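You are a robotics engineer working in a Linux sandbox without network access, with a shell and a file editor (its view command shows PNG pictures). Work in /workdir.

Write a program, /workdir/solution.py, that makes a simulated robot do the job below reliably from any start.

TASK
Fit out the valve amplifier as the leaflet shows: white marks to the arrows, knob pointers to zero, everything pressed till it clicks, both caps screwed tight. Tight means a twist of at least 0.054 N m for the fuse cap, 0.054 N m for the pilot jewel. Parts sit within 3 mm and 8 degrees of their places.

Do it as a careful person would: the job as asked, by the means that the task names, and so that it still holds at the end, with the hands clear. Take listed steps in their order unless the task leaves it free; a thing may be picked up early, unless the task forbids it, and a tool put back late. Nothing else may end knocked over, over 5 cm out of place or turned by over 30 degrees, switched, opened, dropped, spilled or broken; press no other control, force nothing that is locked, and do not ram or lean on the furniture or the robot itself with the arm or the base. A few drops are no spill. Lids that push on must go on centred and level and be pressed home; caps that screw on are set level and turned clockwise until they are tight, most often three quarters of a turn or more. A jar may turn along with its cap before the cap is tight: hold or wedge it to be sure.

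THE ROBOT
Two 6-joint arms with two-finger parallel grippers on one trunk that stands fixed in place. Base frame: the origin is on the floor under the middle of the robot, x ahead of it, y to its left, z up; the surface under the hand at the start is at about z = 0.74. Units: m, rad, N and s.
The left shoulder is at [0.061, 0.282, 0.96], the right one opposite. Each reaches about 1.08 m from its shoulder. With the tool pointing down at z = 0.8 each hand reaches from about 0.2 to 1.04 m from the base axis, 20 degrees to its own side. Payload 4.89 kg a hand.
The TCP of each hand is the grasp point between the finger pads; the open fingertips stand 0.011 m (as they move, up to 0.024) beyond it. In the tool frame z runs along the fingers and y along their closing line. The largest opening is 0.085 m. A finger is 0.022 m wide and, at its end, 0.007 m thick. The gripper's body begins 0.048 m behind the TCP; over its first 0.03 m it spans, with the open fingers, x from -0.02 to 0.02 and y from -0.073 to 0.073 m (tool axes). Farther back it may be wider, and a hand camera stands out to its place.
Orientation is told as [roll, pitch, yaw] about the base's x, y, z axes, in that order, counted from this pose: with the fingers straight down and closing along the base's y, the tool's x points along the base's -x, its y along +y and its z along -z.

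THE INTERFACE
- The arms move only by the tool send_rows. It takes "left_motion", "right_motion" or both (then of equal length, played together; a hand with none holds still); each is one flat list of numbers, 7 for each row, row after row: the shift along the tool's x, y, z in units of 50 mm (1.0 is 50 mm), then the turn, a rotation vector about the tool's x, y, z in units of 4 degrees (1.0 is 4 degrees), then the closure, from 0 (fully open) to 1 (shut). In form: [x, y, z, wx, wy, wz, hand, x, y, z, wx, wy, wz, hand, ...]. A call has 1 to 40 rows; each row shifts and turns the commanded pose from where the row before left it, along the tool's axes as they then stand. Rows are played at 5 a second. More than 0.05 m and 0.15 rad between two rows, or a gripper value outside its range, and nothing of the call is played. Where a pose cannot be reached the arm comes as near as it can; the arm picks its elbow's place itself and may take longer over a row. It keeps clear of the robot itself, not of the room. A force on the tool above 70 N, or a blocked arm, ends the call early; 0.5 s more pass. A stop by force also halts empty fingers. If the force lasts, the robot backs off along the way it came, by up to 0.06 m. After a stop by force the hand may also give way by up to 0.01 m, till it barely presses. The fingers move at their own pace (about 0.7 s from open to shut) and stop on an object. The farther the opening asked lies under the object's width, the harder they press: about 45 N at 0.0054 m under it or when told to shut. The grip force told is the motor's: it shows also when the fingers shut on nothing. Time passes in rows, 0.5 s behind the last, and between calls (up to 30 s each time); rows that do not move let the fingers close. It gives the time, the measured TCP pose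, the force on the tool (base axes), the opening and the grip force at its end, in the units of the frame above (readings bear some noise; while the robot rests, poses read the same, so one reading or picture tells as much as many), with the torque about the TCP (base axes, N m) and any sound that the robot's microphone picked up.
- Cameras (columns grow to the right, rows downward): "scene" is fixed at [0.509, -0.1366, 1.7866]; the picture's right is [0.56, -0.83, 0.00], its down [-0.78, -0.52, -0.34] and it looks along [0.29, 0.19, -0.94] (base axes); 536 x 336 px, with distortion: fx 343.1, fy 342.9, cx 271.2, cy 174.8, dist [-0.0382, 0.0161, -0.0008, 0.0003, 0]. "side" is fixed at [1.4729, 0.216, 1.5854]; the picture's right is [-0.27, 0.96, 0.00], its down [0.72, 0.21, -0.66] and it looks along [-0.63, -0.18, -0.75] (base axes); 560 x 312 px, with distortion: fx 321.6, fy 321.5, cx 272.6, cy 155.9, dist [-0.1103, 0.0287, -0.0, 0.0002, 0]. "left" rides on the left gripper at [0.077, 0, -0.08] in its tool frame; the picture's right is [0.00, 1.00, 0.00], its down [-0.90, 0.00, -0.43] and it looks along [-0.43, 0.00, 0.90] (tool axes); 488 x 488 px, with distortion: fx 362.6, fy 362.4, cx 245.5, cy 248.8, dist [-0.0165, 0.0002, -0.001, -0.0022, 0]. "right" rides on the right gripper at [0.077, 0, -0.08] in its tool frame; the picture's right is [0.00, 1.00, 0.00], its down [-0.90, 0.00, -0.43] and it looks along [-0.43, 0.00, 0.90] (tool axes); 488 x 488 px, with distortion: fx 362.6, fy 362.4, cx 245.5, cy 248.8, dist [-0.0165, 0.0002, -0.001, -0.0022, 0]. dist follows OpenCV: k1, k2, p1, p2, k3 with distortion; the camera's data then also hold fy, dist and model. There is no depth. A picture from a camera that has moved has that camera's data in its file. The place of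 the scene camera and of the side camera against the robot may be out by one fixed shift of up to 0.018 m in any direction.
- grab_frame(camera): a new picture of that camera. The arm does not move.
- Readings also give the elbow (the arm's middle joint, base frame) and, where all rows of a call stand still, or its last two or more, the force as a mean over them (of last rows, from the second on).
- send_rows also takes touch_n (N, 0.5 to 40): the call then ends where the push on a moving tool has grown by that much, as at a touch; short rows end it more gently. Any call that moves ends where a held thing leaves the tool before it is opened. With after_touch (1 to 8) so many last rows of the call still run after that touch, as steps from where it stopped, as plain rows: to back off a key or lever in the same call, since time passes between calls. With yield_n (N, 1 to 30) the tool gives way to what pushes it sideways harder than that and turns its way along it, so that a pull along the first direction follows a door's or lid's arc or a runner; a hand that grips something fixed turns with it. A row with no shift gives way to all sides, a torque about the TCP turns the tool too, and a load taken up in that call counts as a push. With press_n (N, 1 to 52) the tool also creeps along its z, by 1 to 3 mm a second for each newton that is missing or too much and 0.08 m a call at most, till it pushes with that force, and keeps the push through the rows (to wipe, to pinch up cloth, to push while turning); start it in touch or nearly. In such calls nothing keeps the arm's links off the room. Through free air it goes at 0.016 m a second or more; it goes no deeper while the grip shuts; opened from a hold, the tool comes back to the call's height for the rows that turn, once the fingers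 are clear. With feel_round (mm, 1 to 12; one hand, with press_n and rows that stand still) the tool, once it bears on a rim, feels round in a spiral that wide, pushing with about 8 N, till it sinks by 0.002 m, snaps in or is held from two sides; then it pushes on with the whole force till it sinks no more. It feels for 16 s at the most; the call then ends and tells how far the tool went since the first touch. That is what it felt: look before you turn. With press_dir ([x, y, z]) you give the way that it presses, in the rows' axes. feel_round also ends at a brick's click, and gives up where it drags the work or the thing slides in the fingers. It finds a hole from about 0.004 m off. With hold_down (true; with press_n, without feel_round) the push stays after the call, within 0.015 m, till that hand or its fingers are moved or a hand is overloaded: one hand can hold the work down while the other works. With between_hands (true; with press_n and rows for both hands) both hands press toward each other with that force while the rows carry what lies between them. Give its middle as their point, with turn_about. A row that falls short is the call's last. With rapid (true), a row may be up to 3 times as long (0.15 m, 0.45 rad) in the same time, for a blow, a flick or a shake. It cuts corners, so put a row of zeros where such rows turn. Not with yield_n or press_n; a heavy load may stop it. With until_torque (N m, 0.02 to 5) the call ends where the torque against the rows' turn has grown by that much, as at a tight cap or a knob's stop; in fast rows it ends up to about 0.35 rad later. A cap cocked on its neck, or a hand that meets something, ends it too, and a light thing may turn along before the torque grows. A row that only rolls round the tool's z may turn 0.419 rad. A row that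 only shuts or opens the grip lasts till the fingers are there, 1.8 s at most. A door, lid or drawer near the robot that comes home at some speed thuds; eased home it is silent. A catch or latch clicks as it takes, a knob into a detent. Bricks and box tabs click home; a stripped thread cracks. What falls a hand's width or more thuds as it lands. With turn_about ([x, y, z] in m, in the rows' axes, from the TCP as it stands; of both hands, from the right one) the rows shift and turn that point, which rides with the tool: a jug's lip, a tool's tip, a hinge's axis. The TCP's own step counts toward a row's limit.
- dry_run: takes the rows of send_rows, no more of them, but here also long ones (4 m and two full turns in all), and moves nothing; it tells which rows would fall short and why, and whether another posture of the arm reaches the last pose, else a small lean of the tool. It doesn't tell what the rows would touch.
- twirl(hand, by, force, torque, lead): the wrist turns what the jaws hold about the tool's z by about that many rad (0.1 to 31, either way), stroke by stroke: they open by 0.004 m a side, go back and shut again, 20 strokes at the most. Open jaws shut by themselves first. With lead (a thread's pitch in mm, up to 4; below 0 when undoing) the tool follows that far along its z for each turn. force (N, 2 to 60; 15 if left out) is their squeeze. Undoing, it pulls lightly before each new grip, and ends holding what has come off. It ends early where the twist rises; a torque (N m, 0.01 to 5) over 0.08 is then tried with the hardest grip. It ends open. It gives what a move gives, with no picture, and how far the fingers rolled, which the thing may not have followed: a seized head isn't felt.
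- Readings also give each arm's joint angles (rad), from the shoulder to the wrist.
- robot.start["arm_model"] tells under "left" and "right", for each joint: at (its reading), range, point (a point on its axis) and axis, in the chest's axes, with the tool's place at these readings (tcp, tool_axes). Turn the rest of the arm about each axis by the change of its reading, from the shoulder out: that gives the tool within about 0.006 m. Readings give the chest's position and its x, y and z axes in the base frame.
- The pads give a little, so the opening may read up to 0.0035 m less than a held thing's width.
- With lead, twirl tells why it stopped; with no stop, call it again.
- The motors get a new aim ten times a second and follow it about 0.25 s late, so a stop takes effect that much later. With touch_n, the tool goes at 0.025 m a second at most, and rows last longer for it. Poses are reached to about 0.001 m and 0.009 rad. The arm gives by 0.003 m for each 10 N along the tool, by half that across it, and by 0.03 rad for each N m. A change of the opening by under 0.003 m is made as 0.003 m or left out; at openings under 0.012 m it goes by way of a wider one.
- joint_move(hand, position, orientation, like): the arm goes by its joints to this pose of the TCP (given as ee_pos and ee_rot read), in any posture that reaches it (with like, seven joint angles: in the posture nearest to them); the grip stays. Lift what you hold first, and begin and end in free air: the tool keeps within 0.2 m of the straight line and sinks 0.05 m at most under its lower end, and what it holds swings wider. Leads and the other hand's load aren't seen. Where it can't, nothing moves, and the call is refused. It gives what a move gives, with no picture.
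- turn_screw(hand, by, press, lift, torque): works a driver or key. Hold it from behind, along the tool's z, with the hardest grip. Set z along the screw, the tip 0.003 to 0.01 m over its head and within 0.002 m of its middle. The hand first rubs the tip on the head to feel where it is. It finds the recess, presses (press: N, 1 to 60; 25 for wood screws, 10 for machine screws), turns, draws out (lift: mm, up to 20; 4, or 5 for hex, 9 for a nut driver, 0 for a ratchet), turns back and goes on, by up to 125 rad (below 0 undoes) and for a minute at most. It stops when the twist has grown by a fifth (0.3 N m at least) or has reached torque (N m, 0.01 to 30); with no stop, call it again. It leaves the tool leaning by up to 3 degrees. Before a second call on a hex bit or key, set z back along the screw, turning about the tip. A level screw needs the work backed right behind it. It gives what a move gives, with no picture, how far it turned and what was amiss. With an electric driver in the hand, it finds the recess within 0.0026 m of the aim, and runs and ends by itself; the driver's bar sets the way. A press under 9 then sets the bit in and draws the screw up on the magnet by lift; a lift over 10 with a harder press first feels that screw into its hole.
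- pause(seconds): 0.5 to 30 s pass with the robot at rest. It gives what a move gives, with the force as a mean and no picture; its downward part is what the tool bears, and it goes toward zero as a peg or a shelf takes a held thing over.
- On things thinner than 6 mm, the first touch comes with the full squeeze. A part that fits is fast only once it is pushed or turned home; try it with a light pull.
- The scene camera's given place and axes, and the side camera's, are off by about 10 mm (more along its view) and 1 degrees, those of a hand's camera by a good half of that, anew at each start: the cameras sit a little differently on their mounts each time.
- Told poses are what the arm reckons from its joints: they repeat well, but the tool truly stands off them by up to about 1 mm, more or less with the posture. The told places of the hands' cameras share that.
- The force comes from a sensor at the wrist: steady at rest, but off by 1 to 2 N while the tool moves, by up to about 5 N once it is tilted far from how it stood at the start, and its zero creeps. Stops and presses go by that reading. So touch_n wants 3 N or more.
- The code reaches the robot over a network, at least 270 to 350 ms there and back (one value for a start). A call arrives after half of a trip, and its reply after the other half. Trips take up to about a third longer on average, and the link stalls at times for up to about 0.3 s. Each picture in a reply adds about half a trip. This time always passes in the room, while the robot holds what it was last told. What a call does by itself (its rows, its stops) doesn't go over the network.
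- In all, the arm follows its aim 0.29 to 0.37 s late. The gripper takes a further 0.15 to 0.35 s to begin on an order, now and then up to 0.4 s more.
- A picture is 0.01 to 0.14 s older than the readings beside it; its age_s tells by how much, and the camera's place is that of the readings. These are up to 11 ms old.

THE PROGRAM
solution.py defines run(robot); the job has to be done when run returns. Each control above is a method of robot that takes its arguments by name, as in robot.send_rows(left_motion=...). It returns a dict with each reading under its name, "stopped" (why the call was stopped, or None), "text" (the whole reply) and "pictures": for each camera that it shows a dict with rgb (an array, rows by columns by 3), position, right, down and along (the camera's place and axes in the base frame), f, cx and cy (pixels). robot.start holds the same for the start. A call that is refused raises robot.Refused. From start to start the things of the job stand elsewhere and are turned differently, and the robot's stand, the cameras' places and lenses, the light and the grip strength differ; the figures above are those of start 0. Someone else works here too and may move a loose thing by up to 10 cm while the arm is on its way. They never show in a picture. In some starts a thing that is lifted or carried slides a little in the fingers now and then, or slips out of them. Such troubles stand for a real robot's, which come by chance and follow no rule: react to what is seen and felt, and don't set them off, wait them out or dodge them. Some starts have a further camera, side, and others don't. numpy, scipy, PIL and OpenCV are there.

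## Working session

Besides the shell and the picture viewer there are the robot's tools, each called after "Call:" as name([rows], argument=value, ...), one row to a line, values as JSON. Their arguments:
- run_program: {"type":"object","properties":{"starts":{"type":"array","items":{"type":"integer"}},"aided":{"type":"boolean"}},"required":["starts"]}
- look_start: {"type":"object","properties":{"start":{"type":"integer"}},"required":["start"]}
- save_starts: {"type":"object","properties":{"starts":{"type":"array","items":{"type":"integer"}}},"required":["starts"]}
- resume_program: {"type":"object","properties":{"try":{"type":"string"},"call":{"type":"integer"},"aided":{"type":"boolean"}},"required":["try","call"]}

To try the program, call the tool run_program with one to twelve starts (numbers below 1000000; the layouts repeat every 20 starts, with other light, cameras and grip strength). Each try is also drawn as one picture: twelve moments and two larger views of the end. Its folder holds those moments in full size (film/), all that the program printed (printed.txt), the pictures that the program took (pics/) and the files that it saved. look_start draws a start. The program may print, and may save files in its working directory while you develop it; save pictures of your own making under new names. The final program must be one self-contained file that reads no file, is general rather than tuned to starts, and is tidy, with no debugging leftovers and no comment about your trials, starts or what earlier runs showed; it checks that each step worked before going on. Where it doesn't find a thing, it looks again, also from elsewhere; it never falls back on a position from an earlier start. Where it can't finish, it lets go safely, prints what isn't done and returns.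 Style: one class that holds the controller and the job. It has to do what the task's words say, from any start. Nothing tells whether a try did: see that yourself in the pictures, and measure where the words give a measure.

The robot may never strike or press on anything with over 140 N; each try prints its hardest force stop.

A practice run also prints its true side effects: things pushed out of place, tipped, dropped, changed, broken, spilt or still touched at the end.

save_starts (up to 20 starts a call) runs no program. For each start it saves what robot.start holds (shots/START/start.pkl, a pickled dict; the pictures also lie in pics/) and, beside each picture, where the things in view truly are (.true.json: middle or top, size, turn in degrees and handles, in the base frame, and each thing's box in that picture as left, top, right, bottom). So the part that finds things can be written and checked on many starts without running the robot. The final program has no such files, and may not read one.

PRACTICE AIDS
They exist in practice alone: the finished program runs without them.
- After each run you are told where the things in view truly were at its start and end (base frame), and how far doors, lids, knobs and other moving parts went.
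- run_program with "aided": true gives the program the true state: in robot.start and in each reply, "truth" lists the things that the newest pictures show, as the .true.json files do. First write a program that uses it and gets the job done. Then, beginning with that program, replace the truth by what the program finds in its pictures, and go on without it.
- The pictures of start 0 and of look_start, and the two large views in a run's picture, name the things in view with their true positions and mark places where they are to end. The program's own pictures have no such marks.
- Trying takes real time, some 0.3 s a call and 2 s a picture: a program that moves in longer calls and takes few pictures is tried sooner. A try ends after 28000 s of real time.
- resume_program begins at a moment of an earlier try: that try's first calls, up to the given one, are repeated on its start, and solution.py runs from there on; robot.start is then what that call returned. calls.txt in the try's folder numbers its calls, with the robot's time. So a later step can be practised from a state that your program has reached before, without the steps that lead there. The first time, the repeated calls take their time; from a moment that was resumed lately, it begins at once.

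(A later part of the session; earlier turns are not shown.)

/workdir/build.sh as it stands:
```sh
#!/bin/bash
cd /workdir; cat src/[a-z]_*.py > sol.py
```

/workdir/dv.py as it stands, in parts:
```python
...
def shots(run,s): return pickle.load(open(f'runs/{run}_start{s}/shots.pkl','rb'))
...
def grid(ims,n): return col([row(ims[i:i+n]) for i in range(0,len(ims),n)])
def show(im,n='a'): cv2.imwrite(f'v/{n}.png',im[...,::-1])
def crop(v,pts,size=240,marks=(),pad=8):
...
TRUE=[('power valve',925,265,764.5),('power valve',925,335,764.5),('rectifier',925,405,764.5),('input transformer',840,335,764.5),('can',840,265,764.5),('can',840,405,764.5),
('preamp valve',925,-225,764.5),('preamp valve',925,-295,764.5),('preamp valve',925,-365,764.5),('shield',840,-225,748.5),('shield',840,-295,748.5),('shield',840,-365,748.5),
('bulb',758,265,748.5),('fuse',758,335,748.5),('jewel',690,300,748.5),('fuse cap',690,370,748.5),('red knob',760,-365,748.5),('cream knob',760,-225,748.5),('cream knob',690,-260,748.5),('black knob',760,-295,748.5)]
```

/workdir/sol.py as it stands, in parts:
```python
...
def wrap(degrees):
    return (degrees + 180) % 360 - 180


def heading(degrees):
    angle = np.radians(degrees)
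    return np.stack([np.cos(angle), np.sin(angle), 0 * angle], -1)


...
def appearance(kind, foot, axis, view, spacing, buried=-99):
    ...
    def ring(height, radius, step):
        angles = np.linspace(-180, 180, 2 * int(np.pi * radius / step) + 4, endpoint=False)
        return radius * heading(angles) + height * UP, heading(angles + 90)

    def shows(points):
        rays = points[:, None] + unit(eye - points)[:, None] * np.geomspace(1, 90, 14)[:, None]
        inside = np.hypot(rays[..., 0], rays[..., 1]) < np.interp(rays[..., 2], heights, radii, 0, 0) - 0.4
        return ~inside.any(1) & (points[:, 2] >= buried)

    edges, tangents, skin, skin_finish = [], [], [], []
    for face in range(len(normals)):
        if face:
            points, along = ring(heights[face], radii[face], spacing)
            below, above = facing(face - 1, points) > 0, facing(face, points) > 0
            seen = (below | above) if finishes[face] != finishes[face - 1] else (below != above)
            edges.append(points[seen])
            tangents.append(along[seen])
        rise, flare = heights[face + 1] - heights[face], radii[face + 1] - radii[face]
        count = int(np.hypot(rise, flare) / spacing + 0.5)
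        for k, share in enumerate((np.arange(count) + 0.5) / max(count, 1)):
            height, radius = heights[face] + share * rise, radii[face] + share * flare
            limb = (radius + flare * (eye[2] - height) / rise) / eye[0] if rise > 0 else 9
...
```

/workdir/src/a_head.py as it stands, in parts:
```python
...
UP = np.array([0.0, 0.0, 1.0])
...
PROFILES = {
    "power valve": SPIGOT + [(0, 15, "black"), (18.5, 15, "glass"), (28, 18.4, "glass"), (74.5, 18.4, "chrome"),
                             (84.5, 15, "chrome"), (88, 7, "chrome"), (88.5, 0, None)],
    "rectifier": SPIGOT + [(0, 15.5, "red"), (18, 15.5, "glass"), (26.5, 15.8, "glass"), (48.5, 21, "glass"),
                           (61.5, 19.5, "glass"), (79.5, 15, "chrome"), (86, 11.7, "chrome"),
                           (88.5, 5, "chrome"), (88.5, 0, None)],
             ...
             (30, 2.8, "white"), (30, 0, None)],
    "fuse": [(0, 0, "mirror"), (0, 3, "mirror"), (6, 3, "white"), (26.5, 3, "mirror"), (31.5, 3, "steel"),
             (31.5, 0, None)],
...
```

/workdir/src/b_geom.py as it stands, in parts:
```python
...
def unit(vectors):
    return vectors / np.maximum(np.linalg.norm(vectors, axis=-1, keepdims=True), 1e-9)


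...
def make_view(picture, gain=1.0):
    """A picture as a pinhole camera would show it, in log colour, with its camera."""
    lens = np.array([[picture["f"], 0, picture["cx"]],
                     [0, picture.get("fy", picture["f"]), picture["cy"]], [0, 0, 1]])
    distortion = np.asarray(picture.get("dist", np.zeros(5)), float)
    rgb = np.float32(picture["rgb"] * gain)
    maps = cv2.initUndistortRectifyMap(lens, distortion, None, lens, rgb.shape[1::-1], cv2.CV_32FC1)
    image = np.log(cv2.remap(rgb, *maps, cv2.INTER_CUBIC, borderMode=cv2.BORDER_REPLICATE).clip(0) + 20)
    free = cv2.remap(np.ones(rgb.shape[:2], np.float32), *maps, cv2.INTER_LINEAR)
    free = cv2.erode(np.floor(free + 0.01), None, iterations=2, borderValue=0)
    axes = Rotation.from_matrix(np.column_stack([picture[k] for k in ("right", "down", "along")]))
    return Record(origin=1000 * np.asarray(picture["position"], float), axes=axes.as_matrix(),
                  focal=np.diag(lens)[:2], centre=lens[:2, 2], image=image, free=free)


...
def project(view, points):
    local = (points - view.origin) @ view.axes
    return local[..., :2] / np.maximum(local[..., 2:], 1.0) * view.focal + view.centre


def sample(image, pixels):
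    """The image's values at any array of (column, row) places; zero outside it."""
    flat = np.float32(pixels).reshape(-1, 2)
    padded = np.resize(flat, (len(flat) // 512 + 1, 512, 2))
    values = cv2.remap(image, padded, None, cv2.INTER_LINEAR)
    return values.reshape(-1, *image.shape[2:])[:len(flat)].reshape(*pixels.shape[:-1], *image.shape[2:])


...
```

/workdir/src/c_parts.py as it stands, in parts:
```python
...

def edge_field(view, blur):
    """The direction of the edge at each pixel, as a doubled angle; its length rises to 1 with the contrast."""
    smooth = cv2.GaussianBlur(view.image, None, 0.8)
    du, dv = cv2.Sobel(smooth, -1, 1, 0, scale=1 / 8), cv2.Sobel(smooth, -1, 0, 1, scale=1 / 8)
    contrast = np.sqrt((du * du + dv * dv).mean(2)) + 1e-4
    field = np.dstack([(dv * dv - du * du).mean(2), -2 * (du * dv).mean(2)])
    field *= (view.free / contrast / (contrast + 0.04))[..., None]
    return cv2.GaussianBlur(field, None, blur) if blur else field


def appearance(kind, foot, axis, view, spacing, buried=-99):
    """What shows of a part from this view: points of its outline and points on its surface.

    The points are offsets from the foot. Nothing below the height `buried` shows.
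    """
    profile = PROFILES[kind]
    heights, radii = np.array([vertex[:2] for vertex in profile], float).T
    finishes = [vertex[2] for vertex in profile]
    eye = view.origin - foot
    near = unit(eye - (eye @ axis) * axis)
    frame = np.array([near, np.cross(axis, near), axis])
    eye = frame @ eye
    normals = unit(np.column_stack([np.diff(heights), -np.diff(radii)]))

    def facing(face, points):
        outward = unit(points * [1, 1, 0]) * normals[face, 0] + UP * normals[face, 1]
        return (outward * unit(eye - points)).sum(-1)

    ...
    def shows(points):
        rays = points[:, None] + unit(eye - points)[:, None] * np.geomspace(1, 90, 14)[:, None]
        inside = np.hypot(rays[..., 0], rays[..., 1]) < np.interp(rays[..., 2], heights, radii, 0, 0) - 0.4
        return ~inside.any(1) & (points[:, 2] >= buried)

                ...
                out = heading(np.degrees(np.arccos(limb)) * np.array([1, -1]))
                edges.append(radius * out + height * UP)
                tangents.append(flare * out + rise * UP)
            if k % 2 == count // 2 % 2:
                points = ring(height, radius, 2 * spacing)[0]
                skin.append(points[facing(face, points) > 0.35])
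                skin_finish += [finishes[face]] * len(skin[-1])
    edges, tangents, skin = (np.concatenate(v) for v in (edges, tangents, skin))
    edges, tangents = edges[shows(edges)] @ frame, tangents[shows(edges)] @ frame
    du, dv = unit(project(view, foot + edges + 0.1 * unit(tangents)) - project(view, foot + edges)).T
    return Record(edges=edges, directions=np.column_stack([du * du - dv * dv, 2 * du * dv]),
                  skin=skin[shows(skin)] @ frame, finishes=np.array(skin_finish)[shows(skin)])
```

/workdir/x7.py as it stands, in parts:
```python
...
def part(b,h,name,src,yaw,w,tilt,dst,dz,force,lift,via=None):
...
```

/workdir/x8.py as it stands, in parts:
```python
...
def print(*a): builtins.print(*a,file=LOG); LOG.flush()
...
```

```bash
cd /workdir && cat >> src/a_head.py <<'E'
# A finish's log brightness, red over green and green over blue; then the play in brightness and in hue.
FINISHES = {
    "black": (4.1, 0.07, 0.10, 0.40, 0.11), "blue": (4.5, -0.32, -0.43, 0.40, 0.20),
    "brown": (4.25, 0.34, 0.40, 0.40, 0.13), "chrome": (4.5, 0.04, 0.06, 0.80, 0.10),
    "cream": (5.25, 0.05, 0.12, 0.35, 0.07), "glass": (4.6, 0.10, 0.15, 0.50, 0.16),
    "gold": (4.65, 0.23, 0.68, 0.45, 0.17), "mirror": (4.9, 0.10, 0.18, 0.70, 0.18),
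    "orange": (4.75, 0.48, 0.61, 0.40, 0.17), "red": (4.35, 0.78, 0.20, 0.40, 0.22),
    "steel": (5.0, 0.02, 0.04, 0.55, 0.09), "white": (5.3, 0.03, 0.07, 0.40, 0.07),
}
E
python - <<'E'
s=open('src/c_parts.py').read()
a=s.index('def edge_field'); b=s.index('def appearance')
s=s[:a]+'''def edge_field(view, blur):
    """The direction of the edge at each pixel, as a doubled angle; its length nears 1 with the contrast."""
    if blur not in view.maps:
        smooth = cv2.GaussianBlur(view.image, None, 0.8)
        du, dv = cv2.Sobel(smooth, -1, 1, 0, scale=1 / 8), cv2.Sobel(smooth, -1, 0, 1, scale=1 / 8)
        contrast = np.sqrt((du * du + dv * dv).mean(2)) + 1e-4
        field = np.dstack([(dv * dv - du * du).mean(2), -2 * (du * dv).mean(2)])
        field *= (view.free / contrast / (contrast + 0.04))[..., None]
        view.maps[blur] = cv2.GaussianBlur(field, None, blur) if blur else field
    return view.maps[blur]


def finish_field(view, finish):
    """How much each pixel looks like this finish, from 0 to 1."""
    if finish not in view.maps:
        red, green, blue = cv2.split(cv2.GaussianBlur(view.image, None, 0.8))
        bright, warm, yellow, bright_play, hue_play = FINISHES[finish]
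        misfit = (((red + green + blue) / 3 - bright) / bright_play) ** 2 \\
            + ((red - green - warm) ** 2 + (green - blue - yellow) ** 2) / hue_play ** 2
        view.maps[finish] = np.exp(-misfit / 2) * view.free
    return view.maps[finish]


'''+s[b:]
s=s.replace('def appearance(kind, foot, axis, view, spacing, buried=-99):','def appearance(part, view, density):').replace('''    The points are offsets from the foot. Nothing below the height `buried` shows.
    """
    profile = PROFILES[kind]
''','''    The points are offsets from its foot; `density` of them go round it.
    """
    profile, foot, axis = PROFILES[part.kind], part.foot, part.axis
''').replace('''    eye = view.origin - foot
''','''    spacing = (heights.max() + 2 * radii.max()) * 2 / density
    eye = view.origin - foot
''').replace('(points[:, 2] >= buried)','(points[:, 2] >= part.sunk)')
s+='''

def likeness(part, shifts, views, blur=0, density=60):
    """How well the views show this part at each of these shifts: by outline and colour, 0 to 1."""
    edge, edge_weight, colour = 0, 0.25 * density, {}
    for view in views:
        look = appearance(part, view, density)
        feet = part.foot + shifts[:, None]
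        pixels = project(view, feet + look.edges)
        edge = edge + (sample(edge_field(view, blur), pixels) * look.directions).sum((1, 2))
        edge_weight = edge_weight + sample(view.free, pixels).sum(1)
        for finish in set(look.finishes):
            pixels = project(view, feet + look.skin[look.finishes == finish])
            colour[finish] = colour.get(finish, 0) + np.array(
                [sample(finish_field(view, finish), pixels).sum(1), sample(view.free, pixels).sum(1)])
    alike, seen = np.array(list(colour.values())).transpose(1, 0, 2)
    agreement = (np.log((alike + 0.05 * seen + 1e-3) / (seen + 1e-3)) * seen ** 0.5).sum(0)
    return (edge / edge_weight).clip(0) * np.exp(agreement / ((seen ** 0.5).sum(0) + 1e-3))


def moved(part, **changes):
    return Record(**{**vars(part), **changes})


def fit_part(part, views, shifts, tilt=0.0):
    """Draw the part onto its edges in the views; `shifts` (vectors) and `tilt` tell how far it may be off."""
    across = np.linalg.svd(part.axis[None])[2][1:] * np.radians(tilt)
    freedom = np.vstack([np.pad(shifts, ((0, 0), (0, 3))), np.pad(across, ((0, 0), (3, 0)))])
    half = PROFILES[part.kind][-1][0] / 2
    random = np.random.default_rng(0)
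    best, fit = np.zeros(len(freedom)), moved(part)
    for blur, size in ((1.5, 0.8), (1.5, 0.4), (0, 0.25), (0, 0.12), (0, 0.06), (0, 0.03)):
        steps = size * random.normal(size=(250, len(freedom)))
        steps[0] = 0
        shift, spin = np.hsplit(steps @ freedom, 2)
        scores = -0.004 * ((best + steps) ** 2).sum(1)
        for view in views:
            look = appearance(fit, view, 90)
            points = fit.foot + look.edges + shift[:, None] + np.cross(spin[:, None], look.edges - half * fit.axis)
            edges = sample(edge_field(view, blur), project(view, points)) * look.directions
            scores += edges.sum((1, 2)) / max(len(look.edges), 1) / len(views)
        best = best + steps[scores.argmax()]
        shift, spin = np.split(best @ freedom, 2)
        fit.axis = unit(part.axis + np.cross(spin, part.axis))
        fit.foot = part.foot + shift + half * (part.axis - fit.axis)
    fit.score = likeness(fit, np.zeros((1, 3)), views)[0]
    return fit


def search_part(guesses, views, reach, count):
    """The `count` likeliest poses within `reach` (x, y) of any of the guesses, the best first."""
    cell, cells = 2.5, 28
    steps = cell * (np.arange(cells) - (cells - 1) / 2)
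    shifts = np.stack(np.broadcast_arrays(steps[:, None], steps, 0.0), -1).reshape(-1, 3)
    tiles = [cell * cells * (np.arange(n) - (n - 1) / 2) for n in np.ceil(2 * np.array(reach) / cell / cells)]
    hits = []
    for guess in guesses:
        for tile in (moved(guess, foot=guess.foot + (x, y, 0)) for x in tiles[0] for y in tiles[1]):
            scores = likeness(tile, shifts, views, 1.5, 30)
            for _ in range(2):
                best = scores.argmax()
                hits.append(moved(tile, foot=tile.foot + shifts[best], score=scores[best]))
                scores[np.linalg.norm(shifts - shifts[best], axis=1) < 15] = -1
    chosen = []
    for hit in sorted(hits, key=lambda hit: -hit.score):
        if len(chosen) < count and all(np.linalg.norm(hit.foot - other.foot) > 12 for other in chosen):
            chosen.append(hit)
    return sorted((fit_part(hit, views, np.diag([2.5, 2.5, 1.5])) for hit in chosen), key=lambda fit: -fit.score)
'''
open('src/c_parts.py','w').write(s)
s=open('src/b_geom.py').read()
s=s.replace('image=image, free=free)','image=image, free=free, maps={})')
s=s.replace('''    local = (points - view.origin) @ view.axes
''','''    local = (points - view.origin) @ view.axes
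''')
open('src/b_geom.py','w').write(s)
E
./build.sh
cat > t10.py <<'E'
from dv import *
import time,sys
R={}
for s in map(int,sys.argv[1].split(',')):
  for sg,idx in ((1,(9,10,11,12)),(-1,(21,22,23,24))):
    V=[view('010',s,i) for i in idx]; t=time.time()
    for k in PROFILES:
        T=[np.array(f) for n,*f in TRUE if n==k and f[1]*sg>0]
        g=Record(kind=k,foot=np.array([810,20+330*sg,764.5 if PROFILES[k][0][0]<0 else 748.5]),axis=UP,sunk=11 if k in('bulb','fuse') else 0)
        F=search_part([g],V,(210,140),len(T)+2)
        tr=[max([f.score for f in F if np.linalg.norm(f.foot-p)<5],default=0) for p in T]
        fa=[f for f in F if all(np.linalg.norm(f.foot-p)>=5 for p in T)]
        free=[f for f in fa if all(np.hypot(*(f.foot-p)[:2])>15 for _,*p in TRUE)]
        R.setdefault(k,[[],[],[]]); R[k][0]+=tr; R[k][1].append((round(float(fa[0].score),2),s,*fa[0].foot[:2].round().tolist()))
        if free: R[k][2].append((round(float(free[0].score),2),s,*free[0].foot[:2].round().tolist()))
    print(s,sg,'%.1fs'%(time.time()-t),end='; ',flush=True)
print()
for k,(a,b,c) in R.items(): print(f'{k:18}',np.sort(a)[[0,1,len(a)//2]],'other',sorted(b)[::-1][:1],'free',sorted(c)[::-1][:2])
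E
export OMP_NUM_THREADS=1 OPENBLAS_NUM_THREADS=1; (python t10.py 1,2,3,4,5,6 > o1.txt &  python t10.py 7,8,9,10,11,12 > o2.txt; wait); cat o1.txt o2.txt
```

```text
1 1 9.1s; 1 -1 9.2s; 2 1 8.7s; 2 -1 8.4s; 3 1 8.8s; 3 -1 8.7s; 4 1 8.7s; 4 -1 8.8s; 5 1 8.9s; 5 -1 9.1s; 6 1 9.2s; 6 -1 9.3s; 
power valve        [0.22 0.24 0.32] other [(0.16, 5, 840.0, -295.0)] free [(0.13, 3, 623.0, -365.0), (0.13, 2, 623.0, -192.0)]
rectifier          [0.19 0.28 0.3 ] other [(0.18, 5, 928.0, 336.0)] free []
input transformer  [0.22 0.29 0.31] other [(0.04, 5, 842.0, 406.0)] free [(0.04, 4, 846.0, 369.0), (0.03, 4, 921.0, -265.0)]
can                [0.38 0.4  0.43] other [(0.21, 2, 834.0, 265.0)] free []
preamp valve       [0.25 0.26 0.32] other [(0.16, 4, 625.0, 238.0)] free [(0.16, 4, 625.0, 238.0), (0.15, 2, 627.0, -299.0)]
shield             [0.31 0.32 0.43] other [(0.2, 1, 623.0, -173.0)] free [(0.2, 1, 623.0, -173.0), (0.19, 4, 623.0, -171.0)]
bulb               [0.26 0.31 0.32] other [(0.18, 2, 692.0, -264.0)] free [(0.14, 3, 601.0, -179.0), (0.13, 4, 825.0, -365.0)]
fuse               [0.   0.   0.24] other [(0.22, 6, 637.0, -389.0)] free [(0.22, 6, 637.0, -389.0), (0.19, 5, 637.0, -190.0)]
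jewel              [0.12 0.16 0.17] other [(0.08, 5, 841.0, 341.0)] free [(0.05, 2, 909.0, -386.0), (0.05, 1, 915.0, -388.0)]
fuse cap           [0.42 0.42 0.44] other [(0.31, 6, 760.0, -296.0)] free [(0.09, 5, 979.0, 253.0), (0.09, 4, 985.0, 255.0)]
red knob           [0.35 0.39 0.41] other [(0.21, 1, 763.0, -371.0)] free [(0.06, 5, 942.0, 411.0)]
cream knob         [0.23 0.24 0.3 ] other [(0.14, 5, 615.0, 251.0)] free [(0.14, 5, 615.0, 251.0), (0.12, 2, 614.0, -179.0)]
black knob         [0.38 0.4  0.42] other [(0.19, 2, 690.0, 370.0)] free [(0.09, 1, 984.0, 251.0), (0.08, 4, 988.0, 252.0)]
7 1 9.4s; 7 -1 9.5s; Traceback (most recent call last):
  File "/workdir/t10.py", line 14, in <module>
    R.setdefault(k,[[],[],[]]); R[k][0]+=tr; R[k][1].append((round(float(fa[0].score),2),s,*fa[0].foot[:2].round().tolist()))
                                                                         ~~^^^
IndexError: list index out of range
```

```bash
cd /workdir && python - <<'E'
s=open('src/c_parts.py').read()
s=s.replace('''    edges, tangents = edges[shows(edges)] @ frame, tangents[shows(edges)] @ frame
''','''    edges, tangents = edges[shows(edges)], tangents[shows(edges)]
    quarter = np.round(np.arctan2(edges[:, 1], edges[:, 0]) / (np.pi / 2)) % 4
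    edges, tangents = edges @ frame, tangents @ frame
''').replace('''                  skin=skin[shows''','''                  quarters=np.float32(quarter[:, None] == np.arange(4)),
                  skin=skin[shows''')
s=s.replace('edge, edge_weight, colour = 0, 0.25 * density, {}','edge, edge_weight, colour = 0, 0.05 * density, {}')
s=s.replace("* look.directions).sum((1, 2))\n        edge_weight = edge_weight + sample(view.free, pixels).sum(1)","* look.directions).sum(2) @ look.quarters\n        edge_weight = edge_weight + sample(view.free, pixels) @ look.quarters")
s=s.replace("return (edge / edge_weight).clip(0) * np.exp(","return (edge / edge_weight).clip(0.01).prod(1) ** 0.25 * np.exp(")
open('src/c_parts.py','w').write(s)
s=open('t10.py').read()
s=s.replace("R[k][1].append((round(float(fa[0].score),2),s,*fa[0].foot[:2].round().tolist()))","R[k][1]+=[(round(float(f.score),2),s,*f.foot[:2].round().tolist()) for f in fa[:1]]")
open('t10.py','w').write(s)
E
./build.sh; export OMP_NUM_THREADS=1 OPENBLAS_NUM_THREADS=1; (python t10.py 1,2,3,4,5,6 > o1.txt &  python t10.py 7,8,9,10,11,12 > o2.txt; wait); cat o1.txt o2.txt
```

```text
1 1 9.3s; 1 -1 9.1s; 2 1 8.8s; 2 -1 9.1s; 3 1 10.0s; 3 -1 9.6s; 4 1 9.2s; 4 -1 9.1s; 5 1 9.0s; 5 -1 8.5s; 6 1 9.8s; 6 -1 10.1s; 
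power valve        [0.23 0.25 0.32] other [(0.17, 2, 839.0, -296.0)] free [(0.09, 5, 940.0, 260.0), (0.08, 4, 939.0, 260.0)]
rectifier          [0.21 0.29 0.3 ] other [(0.2, 5, 928.0, 336.0)] free []
input transformer  [0.22 0.3  0.31] other [(0.07, 6, 834.0, 339.0)] free [(0.03, 4, 846.0, 369.0), (0.02, 5, 905.0, -200.0)]
can                [0.39 0.4  0.44] other [(0.21, 2, 834.0, 265.0)] free [(0.02, 1, 940.0, 260.0)]
preamp valve       [0.22 0.26 0.32] other [(0.12, 5, 942.0, 336.0)] free [(0.12, 5, 942.0, 336.0), (0.11, 1, 943.0, 260.0)]
shield             [0.32 0.32 0.45] other [(0.13, 5, 937.0, 409.0)] free [(0.07, 2, 622.0, -392.0), (0.05, 5, 919.0, -397.0)]
bulb               [0.26 0.31 0.33] other [(0.13, 6, 693.0, -261.0)] free [(0.04, 6, 611.0, 315.0), (0.04, 3, 974.0, 434.0)]
fuse               [0.   0.23 0.25] other [(0.21, 1, 757.0, 267.0)] free [(0.07, 5, 979.0, 259.0), (0.06, 6, 637.0, -389.0)]
jewel              [0.13 0.18 0.18] other [(0.06, 5, 841.0, 341.0)] free [(0.04, 3, 910.0, -392.0), (0.03, 5, 909.0, -385.0)]
fuse cap           [0.42 0.42 0.44] other [(0.31, 6, 760.0, -296.0)] free [(0.08, 2, 955.0, -219.0), (0.07, 1, 968.0, 345.0)]
red knob           [0.36 0.39 0.42] other [(0.05, 5, 942.0, 411.0)] free [(0.05, 5, 942.0, 411.0)]
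cream knob         [0.24 0.24 0.31] other [(0.07, 6, 835.0, -366.0)] free [(0.06, 6, 994.0, 371.0), (0.06, 5, 655.0, 435.0)]
black knob         [0.39 0.41 0.43] other [(0.19, 2, 690.0, 370.0)] free [(0.05, 5, 913.0, -388.0), (0.05, 4, 998.0, 300.0)]
7 1 9.1s; 7 -1 8.5s; 8 1 9.3s; 8 -1 9.2s; 9 1 9.3s; 9 -1 9.2s; 10 1 8.9s; 10 -1 8.9s; 11 1 8.8s; 11 -1 9.1s; 12 1 9.1s; 12 -1 9.3s; 
power valve        [0.27 0.28 0.32] other [(0.15, 7, 925.0, 406.0)] free []
rectifier          [0.29 0.31 0.32] other [(0.19, 7, 926.0, 336.0)] free []
input transformer  [0.27 0.29 0.31] other [(0.09, 11, 833.0, 339.0)] free [(0.02, 12, 946.0, 256.0), (0.02, 11, 904.0, -205.0)]
can                [0.38 0.39 0.43] other [(0.16, 8, 833.0, 403.0)] free [(0.02, 12, 939.0, 259.0)]
preamp valve       [0.28 0.3  0.34] other [(0.12, 11, 938.0, 335.0)] free [(0.1, 12, 940.0, 262.0), (0.1, 9, 943.0, 411.0)]
shield             [0.4  0.41 0.45] other [(0.14, 12, 928.0, 335.0)] free [(0.05, 11, 969.0, -178.0), (0.05, 8, 928.0, -261.0)]
bulb               [0.26 0.31 0.37] other [(0.13, 9, 693.0, -264.0)] free [(0.06, 10, 609.0, 298.0), (0.06, 9, 974.0, 436.0)]
fuse               [0.19 0.23 0.27] other [(0.19, 10, 756.0, 266.0)] free [(0.09, 7, 972.0, 434.0), (0.05, 11, 639.0, -217.0)]
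jewel              [0.16 0.17 0.18] other [(0.06, 11, 838.0, 340.0)] free [(0.04, 12, 909.0, -386.0), (0.03, 9, 909.0, -391.0)]
fuse cap           [0.35 0.4  0.41] other [(0.35, 10, 760.0, -295.0)] free [(0.06, 12, 966.0, 253.0), (0.06, 10, 951.0, -295.0)]
red knob           [0.42 0.42 0.44] other [(0.05, 8, 935.0, 407.0)] free []
cream knob         [0.23 0.23 0.27] other [(0.07, 10, 992.0, 372.0)] free [(0.07, 10, 992.0, 372.0), (0.07, 7, 994.0, 369.0)]
black knob         [0.41 0.44 0.45] other [(0.13, 12, 690.0, 370.0)] free [(0.05, 12, 915.0, -391.0), (0.05, 9, 964.0, -203.0)]
```

```bash
cd /workdir && cat > t11.py <<'E'
from dv import *
ims=[]
for s in range(1,7):
    V=[view('010',s,i) for i in (9,10,11,12)]
    for k,f in (('fuse',[758,335,748.5]),('jewel',[690,300,748.5])):
        g=Record(kind=k,foot=np.array(f),axis=UP,sunk=11 if k=='fuse' else 0)
        st=np.arange(-3,3.1,.5); sh=np.stack(np.broadcast_arrays(st[:,None],st,0.),-1).reshape(-1,3)
        c=likeness(g,sh,V,1.5,30); F=fit_part(g,V,np.diag([2.5,2.5,1.5]))
        print(s,k,c.max().round(3),sh[c.argmax()],np.sort(c)[-25].round(3),F.foot,F.score.round(2))
        if k=='fuse':
            g.foot=np.array([810,350,748.5]); print('   ',[(f.foot.round(),f.score.round(2)) for f in search_part([g],V,(210,140),4)])
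        for v in V[:3]:
            a=appearance(F,v,60); ims.append(crop(v,F.foot+a.edges,200,[(project(v,F.foot+a.edges),(255,0,255))],10))
show(grid(ims,9))
E
python t11.py
```

```text
1 fuse 0.143 [-0.5  1.   0. ] 0.092 [757.08 335.97 750.91] 0.23
    [(array([757., 336., 751.]), np.float64(0.23)), (array([757., 267., 750.]), np.float64(0.21)), (array([989., 267., 748.]), np.float64(0.05)), (array([638., 414., 749.]), np.float64(0.04))]
1 jewel 0.165 [-0.5  1.   0. ] 0.151 [689.55 300.81 748.72] 0.18
2 fuse 0.158 [0.5 0.  0. ] 0.094 [757.6  335.01 749.3 ] 0.23
    [(array([758., 335., 749.]), np.float64(0.23)), (array([756., 265., 748.]), np.float64(0.14)), (array([637., 229., 748.]), np.float64(0.04)), (array([643., 435., 749.]), np.float64(0.03))]
2 jewel 0.205 [ 0.5 -0.5  0. ] 0.185 [690.68 300.22 748.66] 0.18
3 fuse 0.161 [ 0.  -0.5  0. ] 0.1 [758.34 334.83 749.28] 0.26
    [(array([758., 335., 749.]), np.float64(0.26)), (array([756., 264., 747.]), np.float64(0.1)), (array([638., 235., 748.]), np.float64(0.04)), (array([638., 217., 748.]), np.float64(0.04))]
3 jewel 0.201 [ 1.  -0.5  0. ] 0.188 [690.49 299.51 748.3 ] 0.19
4 fuse 0.053 [-1.  -0.5  0. ] 0.034 [758.37 335.24 748.05] 0.09
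    [(array([755., 265., 747.]), np.float64(0.12)), (array([758., 335., 748.]), np.float64(0.09)), (array([636., 402., 748.]), np.float64(0.04)), (array([636., 219., 748.]), np.float64(0.04))]
4 jewel 0.086 [2.5 0.  0. ] 0.08 [689.76 299.98 748.73] 0.13
5 fuse 0.178 [2.  1.5 0. ] 0.117 [760.23 337.09 749.96] 0.27
    [(array([760., 337., 750.]), np.float64(0.27)), (array([758., 267., 749.]), np.float64(0.19)), (array([979., 259., 749.]), np.float64(0.07)), (array([638., 217., 748.]), np.float64(0.05))]
5 jewel 0.184 [2.  1.5 0. ] 0.156 [691.31 301.62 748.61] 0.19
6 fuse 0.161 [ 1.  -0.5  0. ] 0.094 [759.22 334.99 749.76] 0.26
    [(array([759., 335., 750.]), np.float64(0.25)), (array([757., 264., 748.]), np.float64(0.16)), (array([972., 433., 748.]), np.float64(0.09)), (array([911., 339., 749.]), np.float64(0.01))]
6 jewel 0.203 [ 1.5 -1.   0. ] 0.185 [690.67 299.57 748.89] 0.18
```

View /workdir/v/a.png

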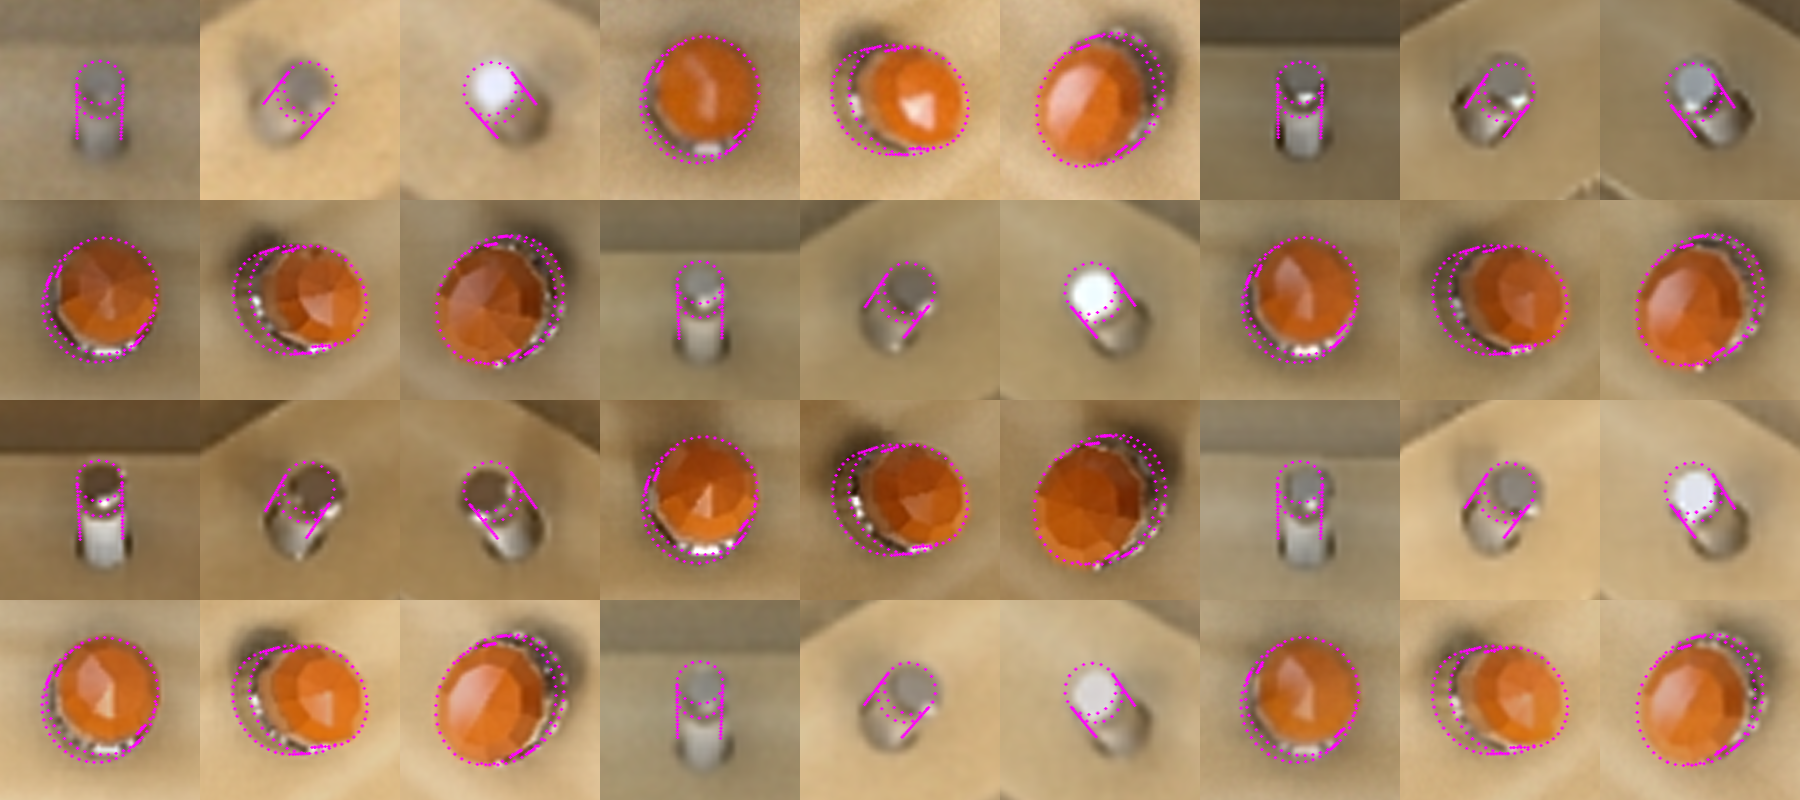

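```bash
cd /workdir && python - <<'E'
s=open('src/a_head.py').read()
s=s.replace('(26.5, 3, "mirror"), (31.5, 3, "steel")','(26.5, 3, "mirror"), (31.5, 3, "chrome")')
s=s[:s.index('FINISHES = {')]+'''FINISHES = {
    "black": (4.1, 0.07, 0.10, 0.45, 0.13), "blue": (4.5, -0.32, -0.43, 0.45, 0.22),
    "brown": (4.25, 0.34, 0.40, 0.45, 0.15), "chrome": (4.6, 0.05, 0.08, 0.90, 0.15),
    "cream": (5.25, 0.05, 0.12, 0.40, 0.08), "glass": (4.6, 0.10, 0.15, 0.55, 0.18),
    "gold": (4.65, 0.23, 0.68, 0.50, 0.19), "mirror": (4.9, 0.10, 0.18, 0.80, 0.22),
    "orange": (4.75, 0.55, 0.70, 0.45, 0.22), "red": (4.35, 0.78, 0.20, 0.45, 0.24),
    "steel": (5.0, 0.03, 0.05, 0.60, 0.11), "white": (5.25, 0.03, 0.07, 0.45, 0.09),
}
# Points along a part's mark: (height, radius, half the mark's width, the surface's rise towards the top).
STRIPE = [(height, 15.3, 1.8, 0) for height in (3, 6, 9, 12, 15)]
POINTER = [(21, radius, 0.8, 90) for radius in (4, 5.5, 7)] + [(4.2, 12.4, 0.9, 15)] * 3
MARKS = {
    "power valve": STRIPE, "rectifier": STRIPE, "preamp valve": STRIPE,
    "can": [(2, 15.3, 1.8, 0), (58.7, 10.3, 3, 90)], "input transformer": [(2, 15.3, 1.8, 0), (45, 10.3, 3, 90)],
    "red knob": POINTER, "cream knob": POINTER, "black knob": POINTER,
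}
'''
open('src/a_head.py','w').write(s)
s=open('src/c_parts.py').read()
s=s.replace('''    edges, tangents, skin, skin_finish = [], [], [], []
''','''    edges, tangents, skin, skin_finish = [], [], [], []
    if part.sunk > 0:
        hole, along = ring(part.sunk, np.interp(part.sunk, heights, radii) + 0.5, spacing)
        edges, tangents = [hole], [along]
''')
s=s.replace("alike + 0.05 * seen","alike + 0.08 * seen")
s+='''

def read_mark(part, views):
    """The way that the mark of an upright part points, or None if it doesn't show."""
    height, radius, half, rise = np.array(MARKS[part.kind], float).T[..., None]
    angles = np.arange(0.0, 360.0)
    out = unit(np.cross(np.cross(part.axis, heading(angles)), part.axis))[:, None]
    beside = np.cross(part.axis, out)
    points = part.foot + height * part.axis + radius * out
    normals = np.cos(np.radians(rise)) * out + np.sin(np.radians(rise)) * part.axis
    total, weight = 0, 0.5
    for view in views:
        light = view.image.min(2) * (-1 if part.kind == "cream knob" else 1)
        pixels = project(view, np.array([points + k * half * beside for k in (-2.2, -1.4, -0.6, 0, 0.6, 1.4, 2.2)]))
        across = sample(light, pixels)
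        contrast = across[2:5].mean(0) - np.maximum(across[:2].mean(0), across[5:].mean(0))
        seen = ((normals * unit(view.origin - points)).sum(-1) > 0.2) * sample(view.free, pixels).min(0)
        total, weight = total + (contrast.clip(0) * seen).sum(1), weight + seen.sum(1)
    strength = total / weight
    near = wrap(angles - strength.argmax())
    crest = (strength - 0.5 * strength.max()).clip(0) * (abs(near) < 20)
    return wrap(strength.argmax() + crest @ near / crest.sum()) if strength.max() > 0.2 else None
'''
s=s.replace("strength.max() > 0.2 else None","strength.max() > 0.2 else None")
open('src/c_parts.py','w').write(s)
E
./build.sh
cat > t12.py <<'E'
from dv import *
import sol,sys
L=[('power valve',0,(925,265,765)),('power valve',11,(925,335,765)),('rectifier',22,(925,405,765)),('input transformer',33,(840,335,765)),('can',44,(840,265,765)),('can',55,(840,405,765)),
('preamp valve',66,(925,-225,765)),('preamp valve',77,(925,-295,765)),('shield',99,(840,-225,749)),('shield',110,(840,-295,749)),
('bulb',132,(758,265,749)),('fuse',143,(758,335,749)),('jewel',154,(690,300,749)),('fuse cap',165,(690,370,749)),('red knob',176,(760,-365,749)),('cream knob',187,(760,-225,749)),('cream knob',198,(690,-260,749)),('black knob',209,(760,-295,749))]
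def tru(v,p):
    c=[t for t in v.truth if np.linalg.norm(np.array(t['centre'][:2])*1000-p[:2])<8 and abs(t['centre'][2]*1000-p[2]-25)<40]
    return min(c,key=lambda t:abs(t['foot_top_z'][0]*1000-p[2])) if c else None
R={}
for s in map(int,sys.argv[1].split(',')):
  S=shots('011',s)
  for k,i,f in L:
    if i+10>=len(S) or not S[i][0].endswith('look-35') or not S[i+8][0].endswith('over') or S[i+8][0][:3]!=S[i][0][:3]: continue
    V=[view('011',s,i+j) for j in (0,1,2,3,8)]
    g=Record(kind=k,foot=np.array(f)-[0,0,.5],axis=UP,sunk=11 if k in('bulb','fuse') else 0)
    F=fit_part(g,V[:3],np.diag([2.5,2.5,1.5])); F1=fit_part(F,V[3:4],np.diag([1.5,1.5,.1]))
    t=tru(V[2],F.foot); off=240 if 'knob' in k else 270
    def err(p,VV,t):
        if k not in MARKS or t is None: return np.nan
        m=read_mark(p,VV); return 999 if m is None else wrap(m-t['yaw']-off)
    a,o=V[3],V[4]
    rel=a.tool.T@(F.foot-a.tcp); rel[1]=0
    H=Record(kind=k,foot=o.tcp+o.tool@rel,axis=o.tool@a.tool.T@UP,sunk=-99)
    H1=fit_part(H,[o],np.diag([2,.7,1.0]),1.5); t2=tru(o,H.foot)
    hh=PROFILES[k][-1][0]+PROFILES[k][0][0]
    e2=(H1.foot+H1.axis*hh/2-np.array(t2['centre'])*1000-(F.foot-g.foot)) if t2 else np.full(3,np.nan)
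    R.setdefault(k,[]).append(np.r_[F.score,F1.score,H1.score,F.foot-g.foot,(F1.foot-F.foot)[:2],H1.foot-H.foot,e2,err(F,V[:3],t),err(F1,V[3:4],t),err(H1,[o],t2)])
print('                  score x3 | look-true | at-look | held-pred | held-true | mark x3')
np.set_printoptions(precision=1,linewidth=200,formatter={'float':'{:5.1f}'.format})
import warnings; warnings.simplefilter('ignore')
for k,a in R.items():
    a=np.array(a); print(f'{k[:10]:10}','%.2f %.2f %.2f'%tuple(a[:,:3].min(0)),np.nanmean(a[:,3:],0)); print(' '*25,np.nanstd(a[:,3:],0))
E
python t12.py 1,2,4,5,6,7,8,9,10,11
```

```text
                  score x3 | look-true | at-look | held-pred | held-true | mark x3
power valv 0.34 0.23 0.22 [ -0.3   0.1   0.3   0.3   0.1   0.6   0.3  -0.4   0.3   0.2  -0.6   0.3   0.2   0.2]
                          [  0.7   0.6   0.5   0.2   0.1   0.4   0.6   0.3   0.5   0.5   0.4   0.6   0.5   0.8]
rectifier  0.28 0.11 0.11 [ -0.3  -0.0   0.3   0.5   0.2   0.9   0.1  -0.7   0.9   0.4  -0.5   0.3   0.3   0.1]
                          [  0.7   0.6   0.4   0.2   0.2   0.4   0.6   0.2   0.5   0.4   0.3   0.3   0.3   0.4]
input tran 0.30 0.30 0.28 [  0.0   0.1   0.3   0.4  -0.1   1.1   0.6  -0.4   0.6   0.7   0.0   0.3   0.3   1.5]
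                          [  0.7   0.5   0.4   0.2   0.2   0.4   0.7   0.5   0.4   0.4   0.3   0.2   0.3   0.6]
can        0.40 0.29 0.19 [ -0.1  -0.1   0.3   0.3   0.0   0.4   0.4   0.1  -0.1   0.6   0.1  -0.3  -0.1   0.4]
                          [  0.7   0.5   0.4   0.2   0.1   0.7   0.9   0.4   0.3   0.5   0.5   0.5   0.5   1.2]
preamp val 0.33 0.22 0.19 [  0.4  -0.1   0.4   0.5  -0.1   1.3  -0.2  -0.4   0.7   0.2  -0.3   0.4   0.4  -0.8]
                          [  0.4   0.5   0.4   0.4   0.2   0.5   0.5   0.4   0.5   0.3   0.5   0.3   0.4   0.8]
shield     0.47 0.32 0.44 [  0.5  -0.0   0.2   0.2   0.0   0.3   0.2  -0.5   0.2   0.3   0.0   nan   nan   nan]
                          [  0.4   0.5   0.3   0.2   0.1   0.4   0.5   0.2   0.4   0.4   0.2   nan   nan   nan]
bulb       0.32 0.31 0.13 [ -0.1   0.2   0.3  -0.2   0.0   1.2   0.3  -0.6   0.3   0.3  -0.1   nan   nan   nan]
                          [  0.7   0.5   0.4   0.2   0.2   0.4   0.6   0.4   0.4   0.5   0.6   nan   nan   nan]
fuse       0.21 0.25 0.07 [  0.3  -0.2  -0.1   0.2   0.3   0.1   0.2  -0.2  -0.4   1.0  -0.5   nan   nan   nan]
                          [  0.9   0.5   0.5   0.2   0.3   1.1   0.7   0.3   1.3   0.7   0.3   nan   nan   nan]
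jewel      0.26 0.21 0.16 [  0.2   0.2   0.1   0.3  -0.1   0.8   0.4  -0.4   0.1   0.2  -0.6   nan   nan   nan]
                          [  0.7   0.5   0.5   0.2   0.1   0.4   0.7   0.4   0.4   0.5   0.6   nan   nan   nan]
fuse cap   0.53 0.42 0.17 [  0.4   0.1   0.1  -0.0  -0.0   0.4   0.0  -0.6  -0.3   0.2  -0.6   nan   nan   nan]
                          [  0.8   0.6   0.4   0.2   0.1   0.4   0.7   0.2   0.6   0.4   0.5   nan   nan   nan]
red knob   0.41 0.33 0.20 [  0.7   0.0   0.4   0.1   0.0   0.6   0.7  -0.7   0.3   0.7  -0.7  -0.3  -1.5   3.3]
                          [  0.5   0.4   0.3   0.2   0.2   0.8   0.6   0.7   1.0   0.6   1.3   0.5   0.6   2.6]
cream knob 0.27 0.20 0.14 [  0.8   0.2   1.2  -0.4  -0.1   0.3   0.4  -0.9  -0.3   0.3  -0.6   0.7  -0.7   0.6]
                          [  0.5   0.4   0.3   0.2   0.2   0.5   0.5   0.4   0.5   0.2   0.3   0.6   1.1   1.3]
black knob 0.44 0.41 0.17 [  0.7   0.1   0.5  -0.0  -0.1   0.5   0.6  -0.6   nan   nan   nan   nan   nan   nan]
                          [  0.6   0.4   0.3   0.1   0.1   0.3   0.5   0.3   nan   nan   nan   nan   nan   nan]
```

```bash
cd /workdir && grep -h -E "snap|twist|felt|feel|STOP" runs/012_start*/log.txt runs/011_start12/log.txt | sed -e 's/.*gf=//' | sed -e 's/[0-9.-]\+/N/g' | sort | uniq -c | sort -rn | head -20; cat x8.py | head -70; ls runs/011_start1 | head -20; head -5 runs/011_start1/calls.txt | cut -c1-300
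```

```text
     24 STOP stopped in row N (left hand): the force on the tool changed by as much as was asked; the commanded pose now lies on the row's line, as far along as the tool got
     19 STOP stopped in row N (right hand): the force on the tool changed by as much as was asked; the commanded pose now lies on the row's line, as far along as the tool got
     11 N ['heard: snap']
     10 STOP stopped in row N (left hand): it sank and bears again, or is held from two sides; the commanded pose is now the measured one
      8 STOP stopped in row N (right hand): it sank and bears again, or is held from two sides; the commanded pose is now the measured one
      8 N ['the right tool went since the first touch: [N, N, N]', 'heard: snap', 'stopped in row N (right hand): it sank and bears again, or is held from two sides; the commanded pose is now the measured one']
      6 N ['the left tool went since the first touch: [N, N, N]', 'heard: snap', 'stopped in row N (left hand): it sank and bears again, or is held from two sides; the commanded pose is now the measured one']
      4 N ['the left tool went since the first touch: [N, N, N]', 'stopped in row N (left hand): it sank and bears again, or is held from two sides; the commanded pose is now the measured one']
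      3 N ['fingers rolled: N', 'strokes: N', 'stopped: the twist at the wrist rose to the torque asked for']
      1 STOP stopped in row N (right hand): the held thing left the tool; the commanded pose is now the measured one
LOG=open('log.txt','w')
import builtins
def print(*a): builtins.print(*a,file=LOG); LOG.flush()
def exact(b,h,p,R,tol=0.0003,n=6,log=False):
    p=np.array(p,float); b.go(h,p,R)
    for i in range(n):
        P,Q=b.pose(h); e=p-P; er=Rot.from_matrix(R@Q.T).as_rotvec()
        if log: print('   err',i,e*1000,np.degrees(er))
        if np.linalg.norm(e[:2])<tol: break
        c,C=b.cmd[h]; b.go(h,c+e*0.8,C)
    b.cmd[h]=(b.cmd[h][0]*0+p,R)
def pick(b,h,src,yaw,w,tilt,lift):
    src=np.array(src); R=ori(0,-tilt,yaw)
    b.go(h,[min(src[0],0.86),src[1],max(0.97,b.pose(h)[0][2])],R,0.048,G(w+0.014))
    exact(b,h,src+[0,0,0.04],R); exact(b,h,src,R); b.still(h,1,g=1); b.st(h,'grip'); off=src-b.pose(h)[0]
    b.rel(h,[0,0,0.03],2); b.go(h,[min(src[0],0.87),src[1],src[2]+lift],R); return off
def letgo(b,h,w,name):
    b.still(h,4,press_n=1,press_dir=b.dn(h)); b.still(h,1,g=G(w+0.008)); b.rel(h,[0,0,0.04],2); b.cmd[h]=b.pose(h); b.shot(h,'done'); tr(b,name); b.rel(h,[-0.03,0,0.04],2)
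def feel(b,h,name,src,yaw,w,tilt,dst,dz,hover,off,lift=0.1,dyaw=0,force=22,fr=4,via=None,rel=True):
    print('=====',name,off,dyaw,force,fr)
    o=pick(b,h,src,yaw,w,tilt,lift); R=ori(0,-tilt,dyaw); z=src[2]+dz
    if via: b.go(h,via,R)
    b.go(h,[dst[0]-0.03*(tilt>0),dst[1],max(z+hover+0.02,src[2]+lift)],R)
    exact(b,h,[dst[0]+off[0]/1000-o[0],dst[1]+off[1]/1000-o[1],z+hover],R); b.st(h,'over'); tr(b,name)
    b.rel(h,[0,0,-hover-0.004],20,touch_n=3); b.st(h,'touch'); print('   above seat %.1f'%((b.pose(h)[0][2]-z)*1000))
    if fr: b.still(h,8,press_n=force,press_dir=b.dn(h),feel_round=fr); b.st(h,'feel'); print('   above seat %.1f'%((b.pose(h)[0][2]-z)*1000)); tr(b,name)
    for i in range(3):
        if 'snap' in b.last['text']: break
        b.still(h,8,press_n=force,press_dir=b.dn(h)); b.st(h,'press'); print('   above seat %.1f'%((b.pose(h)[0][2]-z)*1000))
    b.shot(h,'pressed'); tr(b,name)
    if rel: letgo(b,h,w,name)
def probe(b,h,w,name):
    b.still(h,4,press_n=1,press_dir=b.dn(h)); b.st(h,'eased')
    for k in range(3):
        c,C=b.cmd[h]; b.go(h,c,Rot.from_euler('z',-3,degrees=True).as_matrix()@C); b.st(h,'turn'); tr(b,name)
    for k in range(10):
        b.rel(h,[0,0,0.0015]); b.st(h,'pull')
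        if abs(b.last[h+'_wrist_force'][2])>35: break
    tr(b,name)
    for i in range(3):
        b.still(h,8,press_n=22,press_dir=b.dn(h)); b.st(h,'press')
        if 'snap' in b.last['text']: break
    letgo(b,h,w,name)
def run(robot):
    b=B(robot); v=KEYS[round(robot.start['left_ee_pos'][0]*1e4)]
    for hh,sg in (('left',1),('right',-1)): b.go(hh,[0.7,0.33*sg,1.03],ori(),0.048)
    CAN1=('can',(0.84,0.265,0.82),-11,0.034,15,(0.838,0.11),0.046,0.022); CAN2=('can',(0.84,0.405,0.82),-22,0.034,15,(0.838,0.17),0.046,0.022)
    INP=('input',(0.84,0.335,0.808),-6,0.034,15,(0.838,0.05),0.046,0.022)
    POW=('power',(0.925,0.265,0.841),15,0.036,30,(0.918,-0.05),0.046,0.022)
    PRE=('preamp',(0.925,-0.225,0.824),-5,0.029,12,(0.838,0.05),0.046,0.022)
    BULB=('bulb',(0.758,0.265,0.790),0,0.011,0,(0.77,0.12),0.0485,0.02); FUSE=('mains',(0.758,0.335,0.795),0,0.0063,0,(0.77,0.17),0.0485,0.024)
    KN=[('knob',s,y,0.022,0,(0.77,d),0.0515,0.018) for s,y,d in (((0.76,-0.365,0.779),25,0.06),((0.76,-0.225,0.779),8,0.0),((0.69,-0.26,0.779),-15,-0.06),((0.76,-0.295,0.779),0,-0.12))]
    h='left'
    try:
        if v==0:
            for R,p in ((ori(),[0.77,0.12,0.9]),(ori(0,-15,0),[0.838,0.11,0.9])):
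                b.go(h,p,R)
                for d in np.eye(3):
                    s=[]
                    for k in [1]*6+[-1]*12+[1]*6:
                        b.rel(h,d*0.00025*k); s.append(b.pose(h)[0]@d-np.dot(p,d))
                    print(d,np.round(np.array(s)*1000,1))
                for k in range(6):
                    q=np.array(p)+np.random.default_rng(k).uniform(-0.03,0.03,3); exact(b,h,q,R,0.0002,log=True); print()
                b.last=robot.pause(seconds=1); b.st(h,'pause'); pic=b.shot(h); P,Q=b.pose(h); print(Q.T@(pic['position']-P))
        if v==1:
            feel(b,h,*CAN1,(2.5,0)); feel(b,h,*CAN2,(0,3)); feel(b,h,*INP,(-2.5,2.5)); feel(b,h,*POW,(2.5,-1),0.16,via=(0.85,0.12,0.995))
        if v==2:
            feel(b,h,*CAN1,(0,0),dyaw=15,fr=0); feel(b,h,*CAN2,(0,0),dyaw=25,fr=0); feel(b,h,*INP,(0,0),dyaw=10,fr=0,rel=False); probe(b,h,0.034,'input')
        if v in (4,6,7):
calls.txt
film
film.png
log.txt
pics
printed.txt
shots.pkl
solution.py
1 1.8 s send_rows
2 3.1 s send_rows
3 5.0 s send_rows
4 7.4 s send_rows
5 7.7 s grab_frame
```

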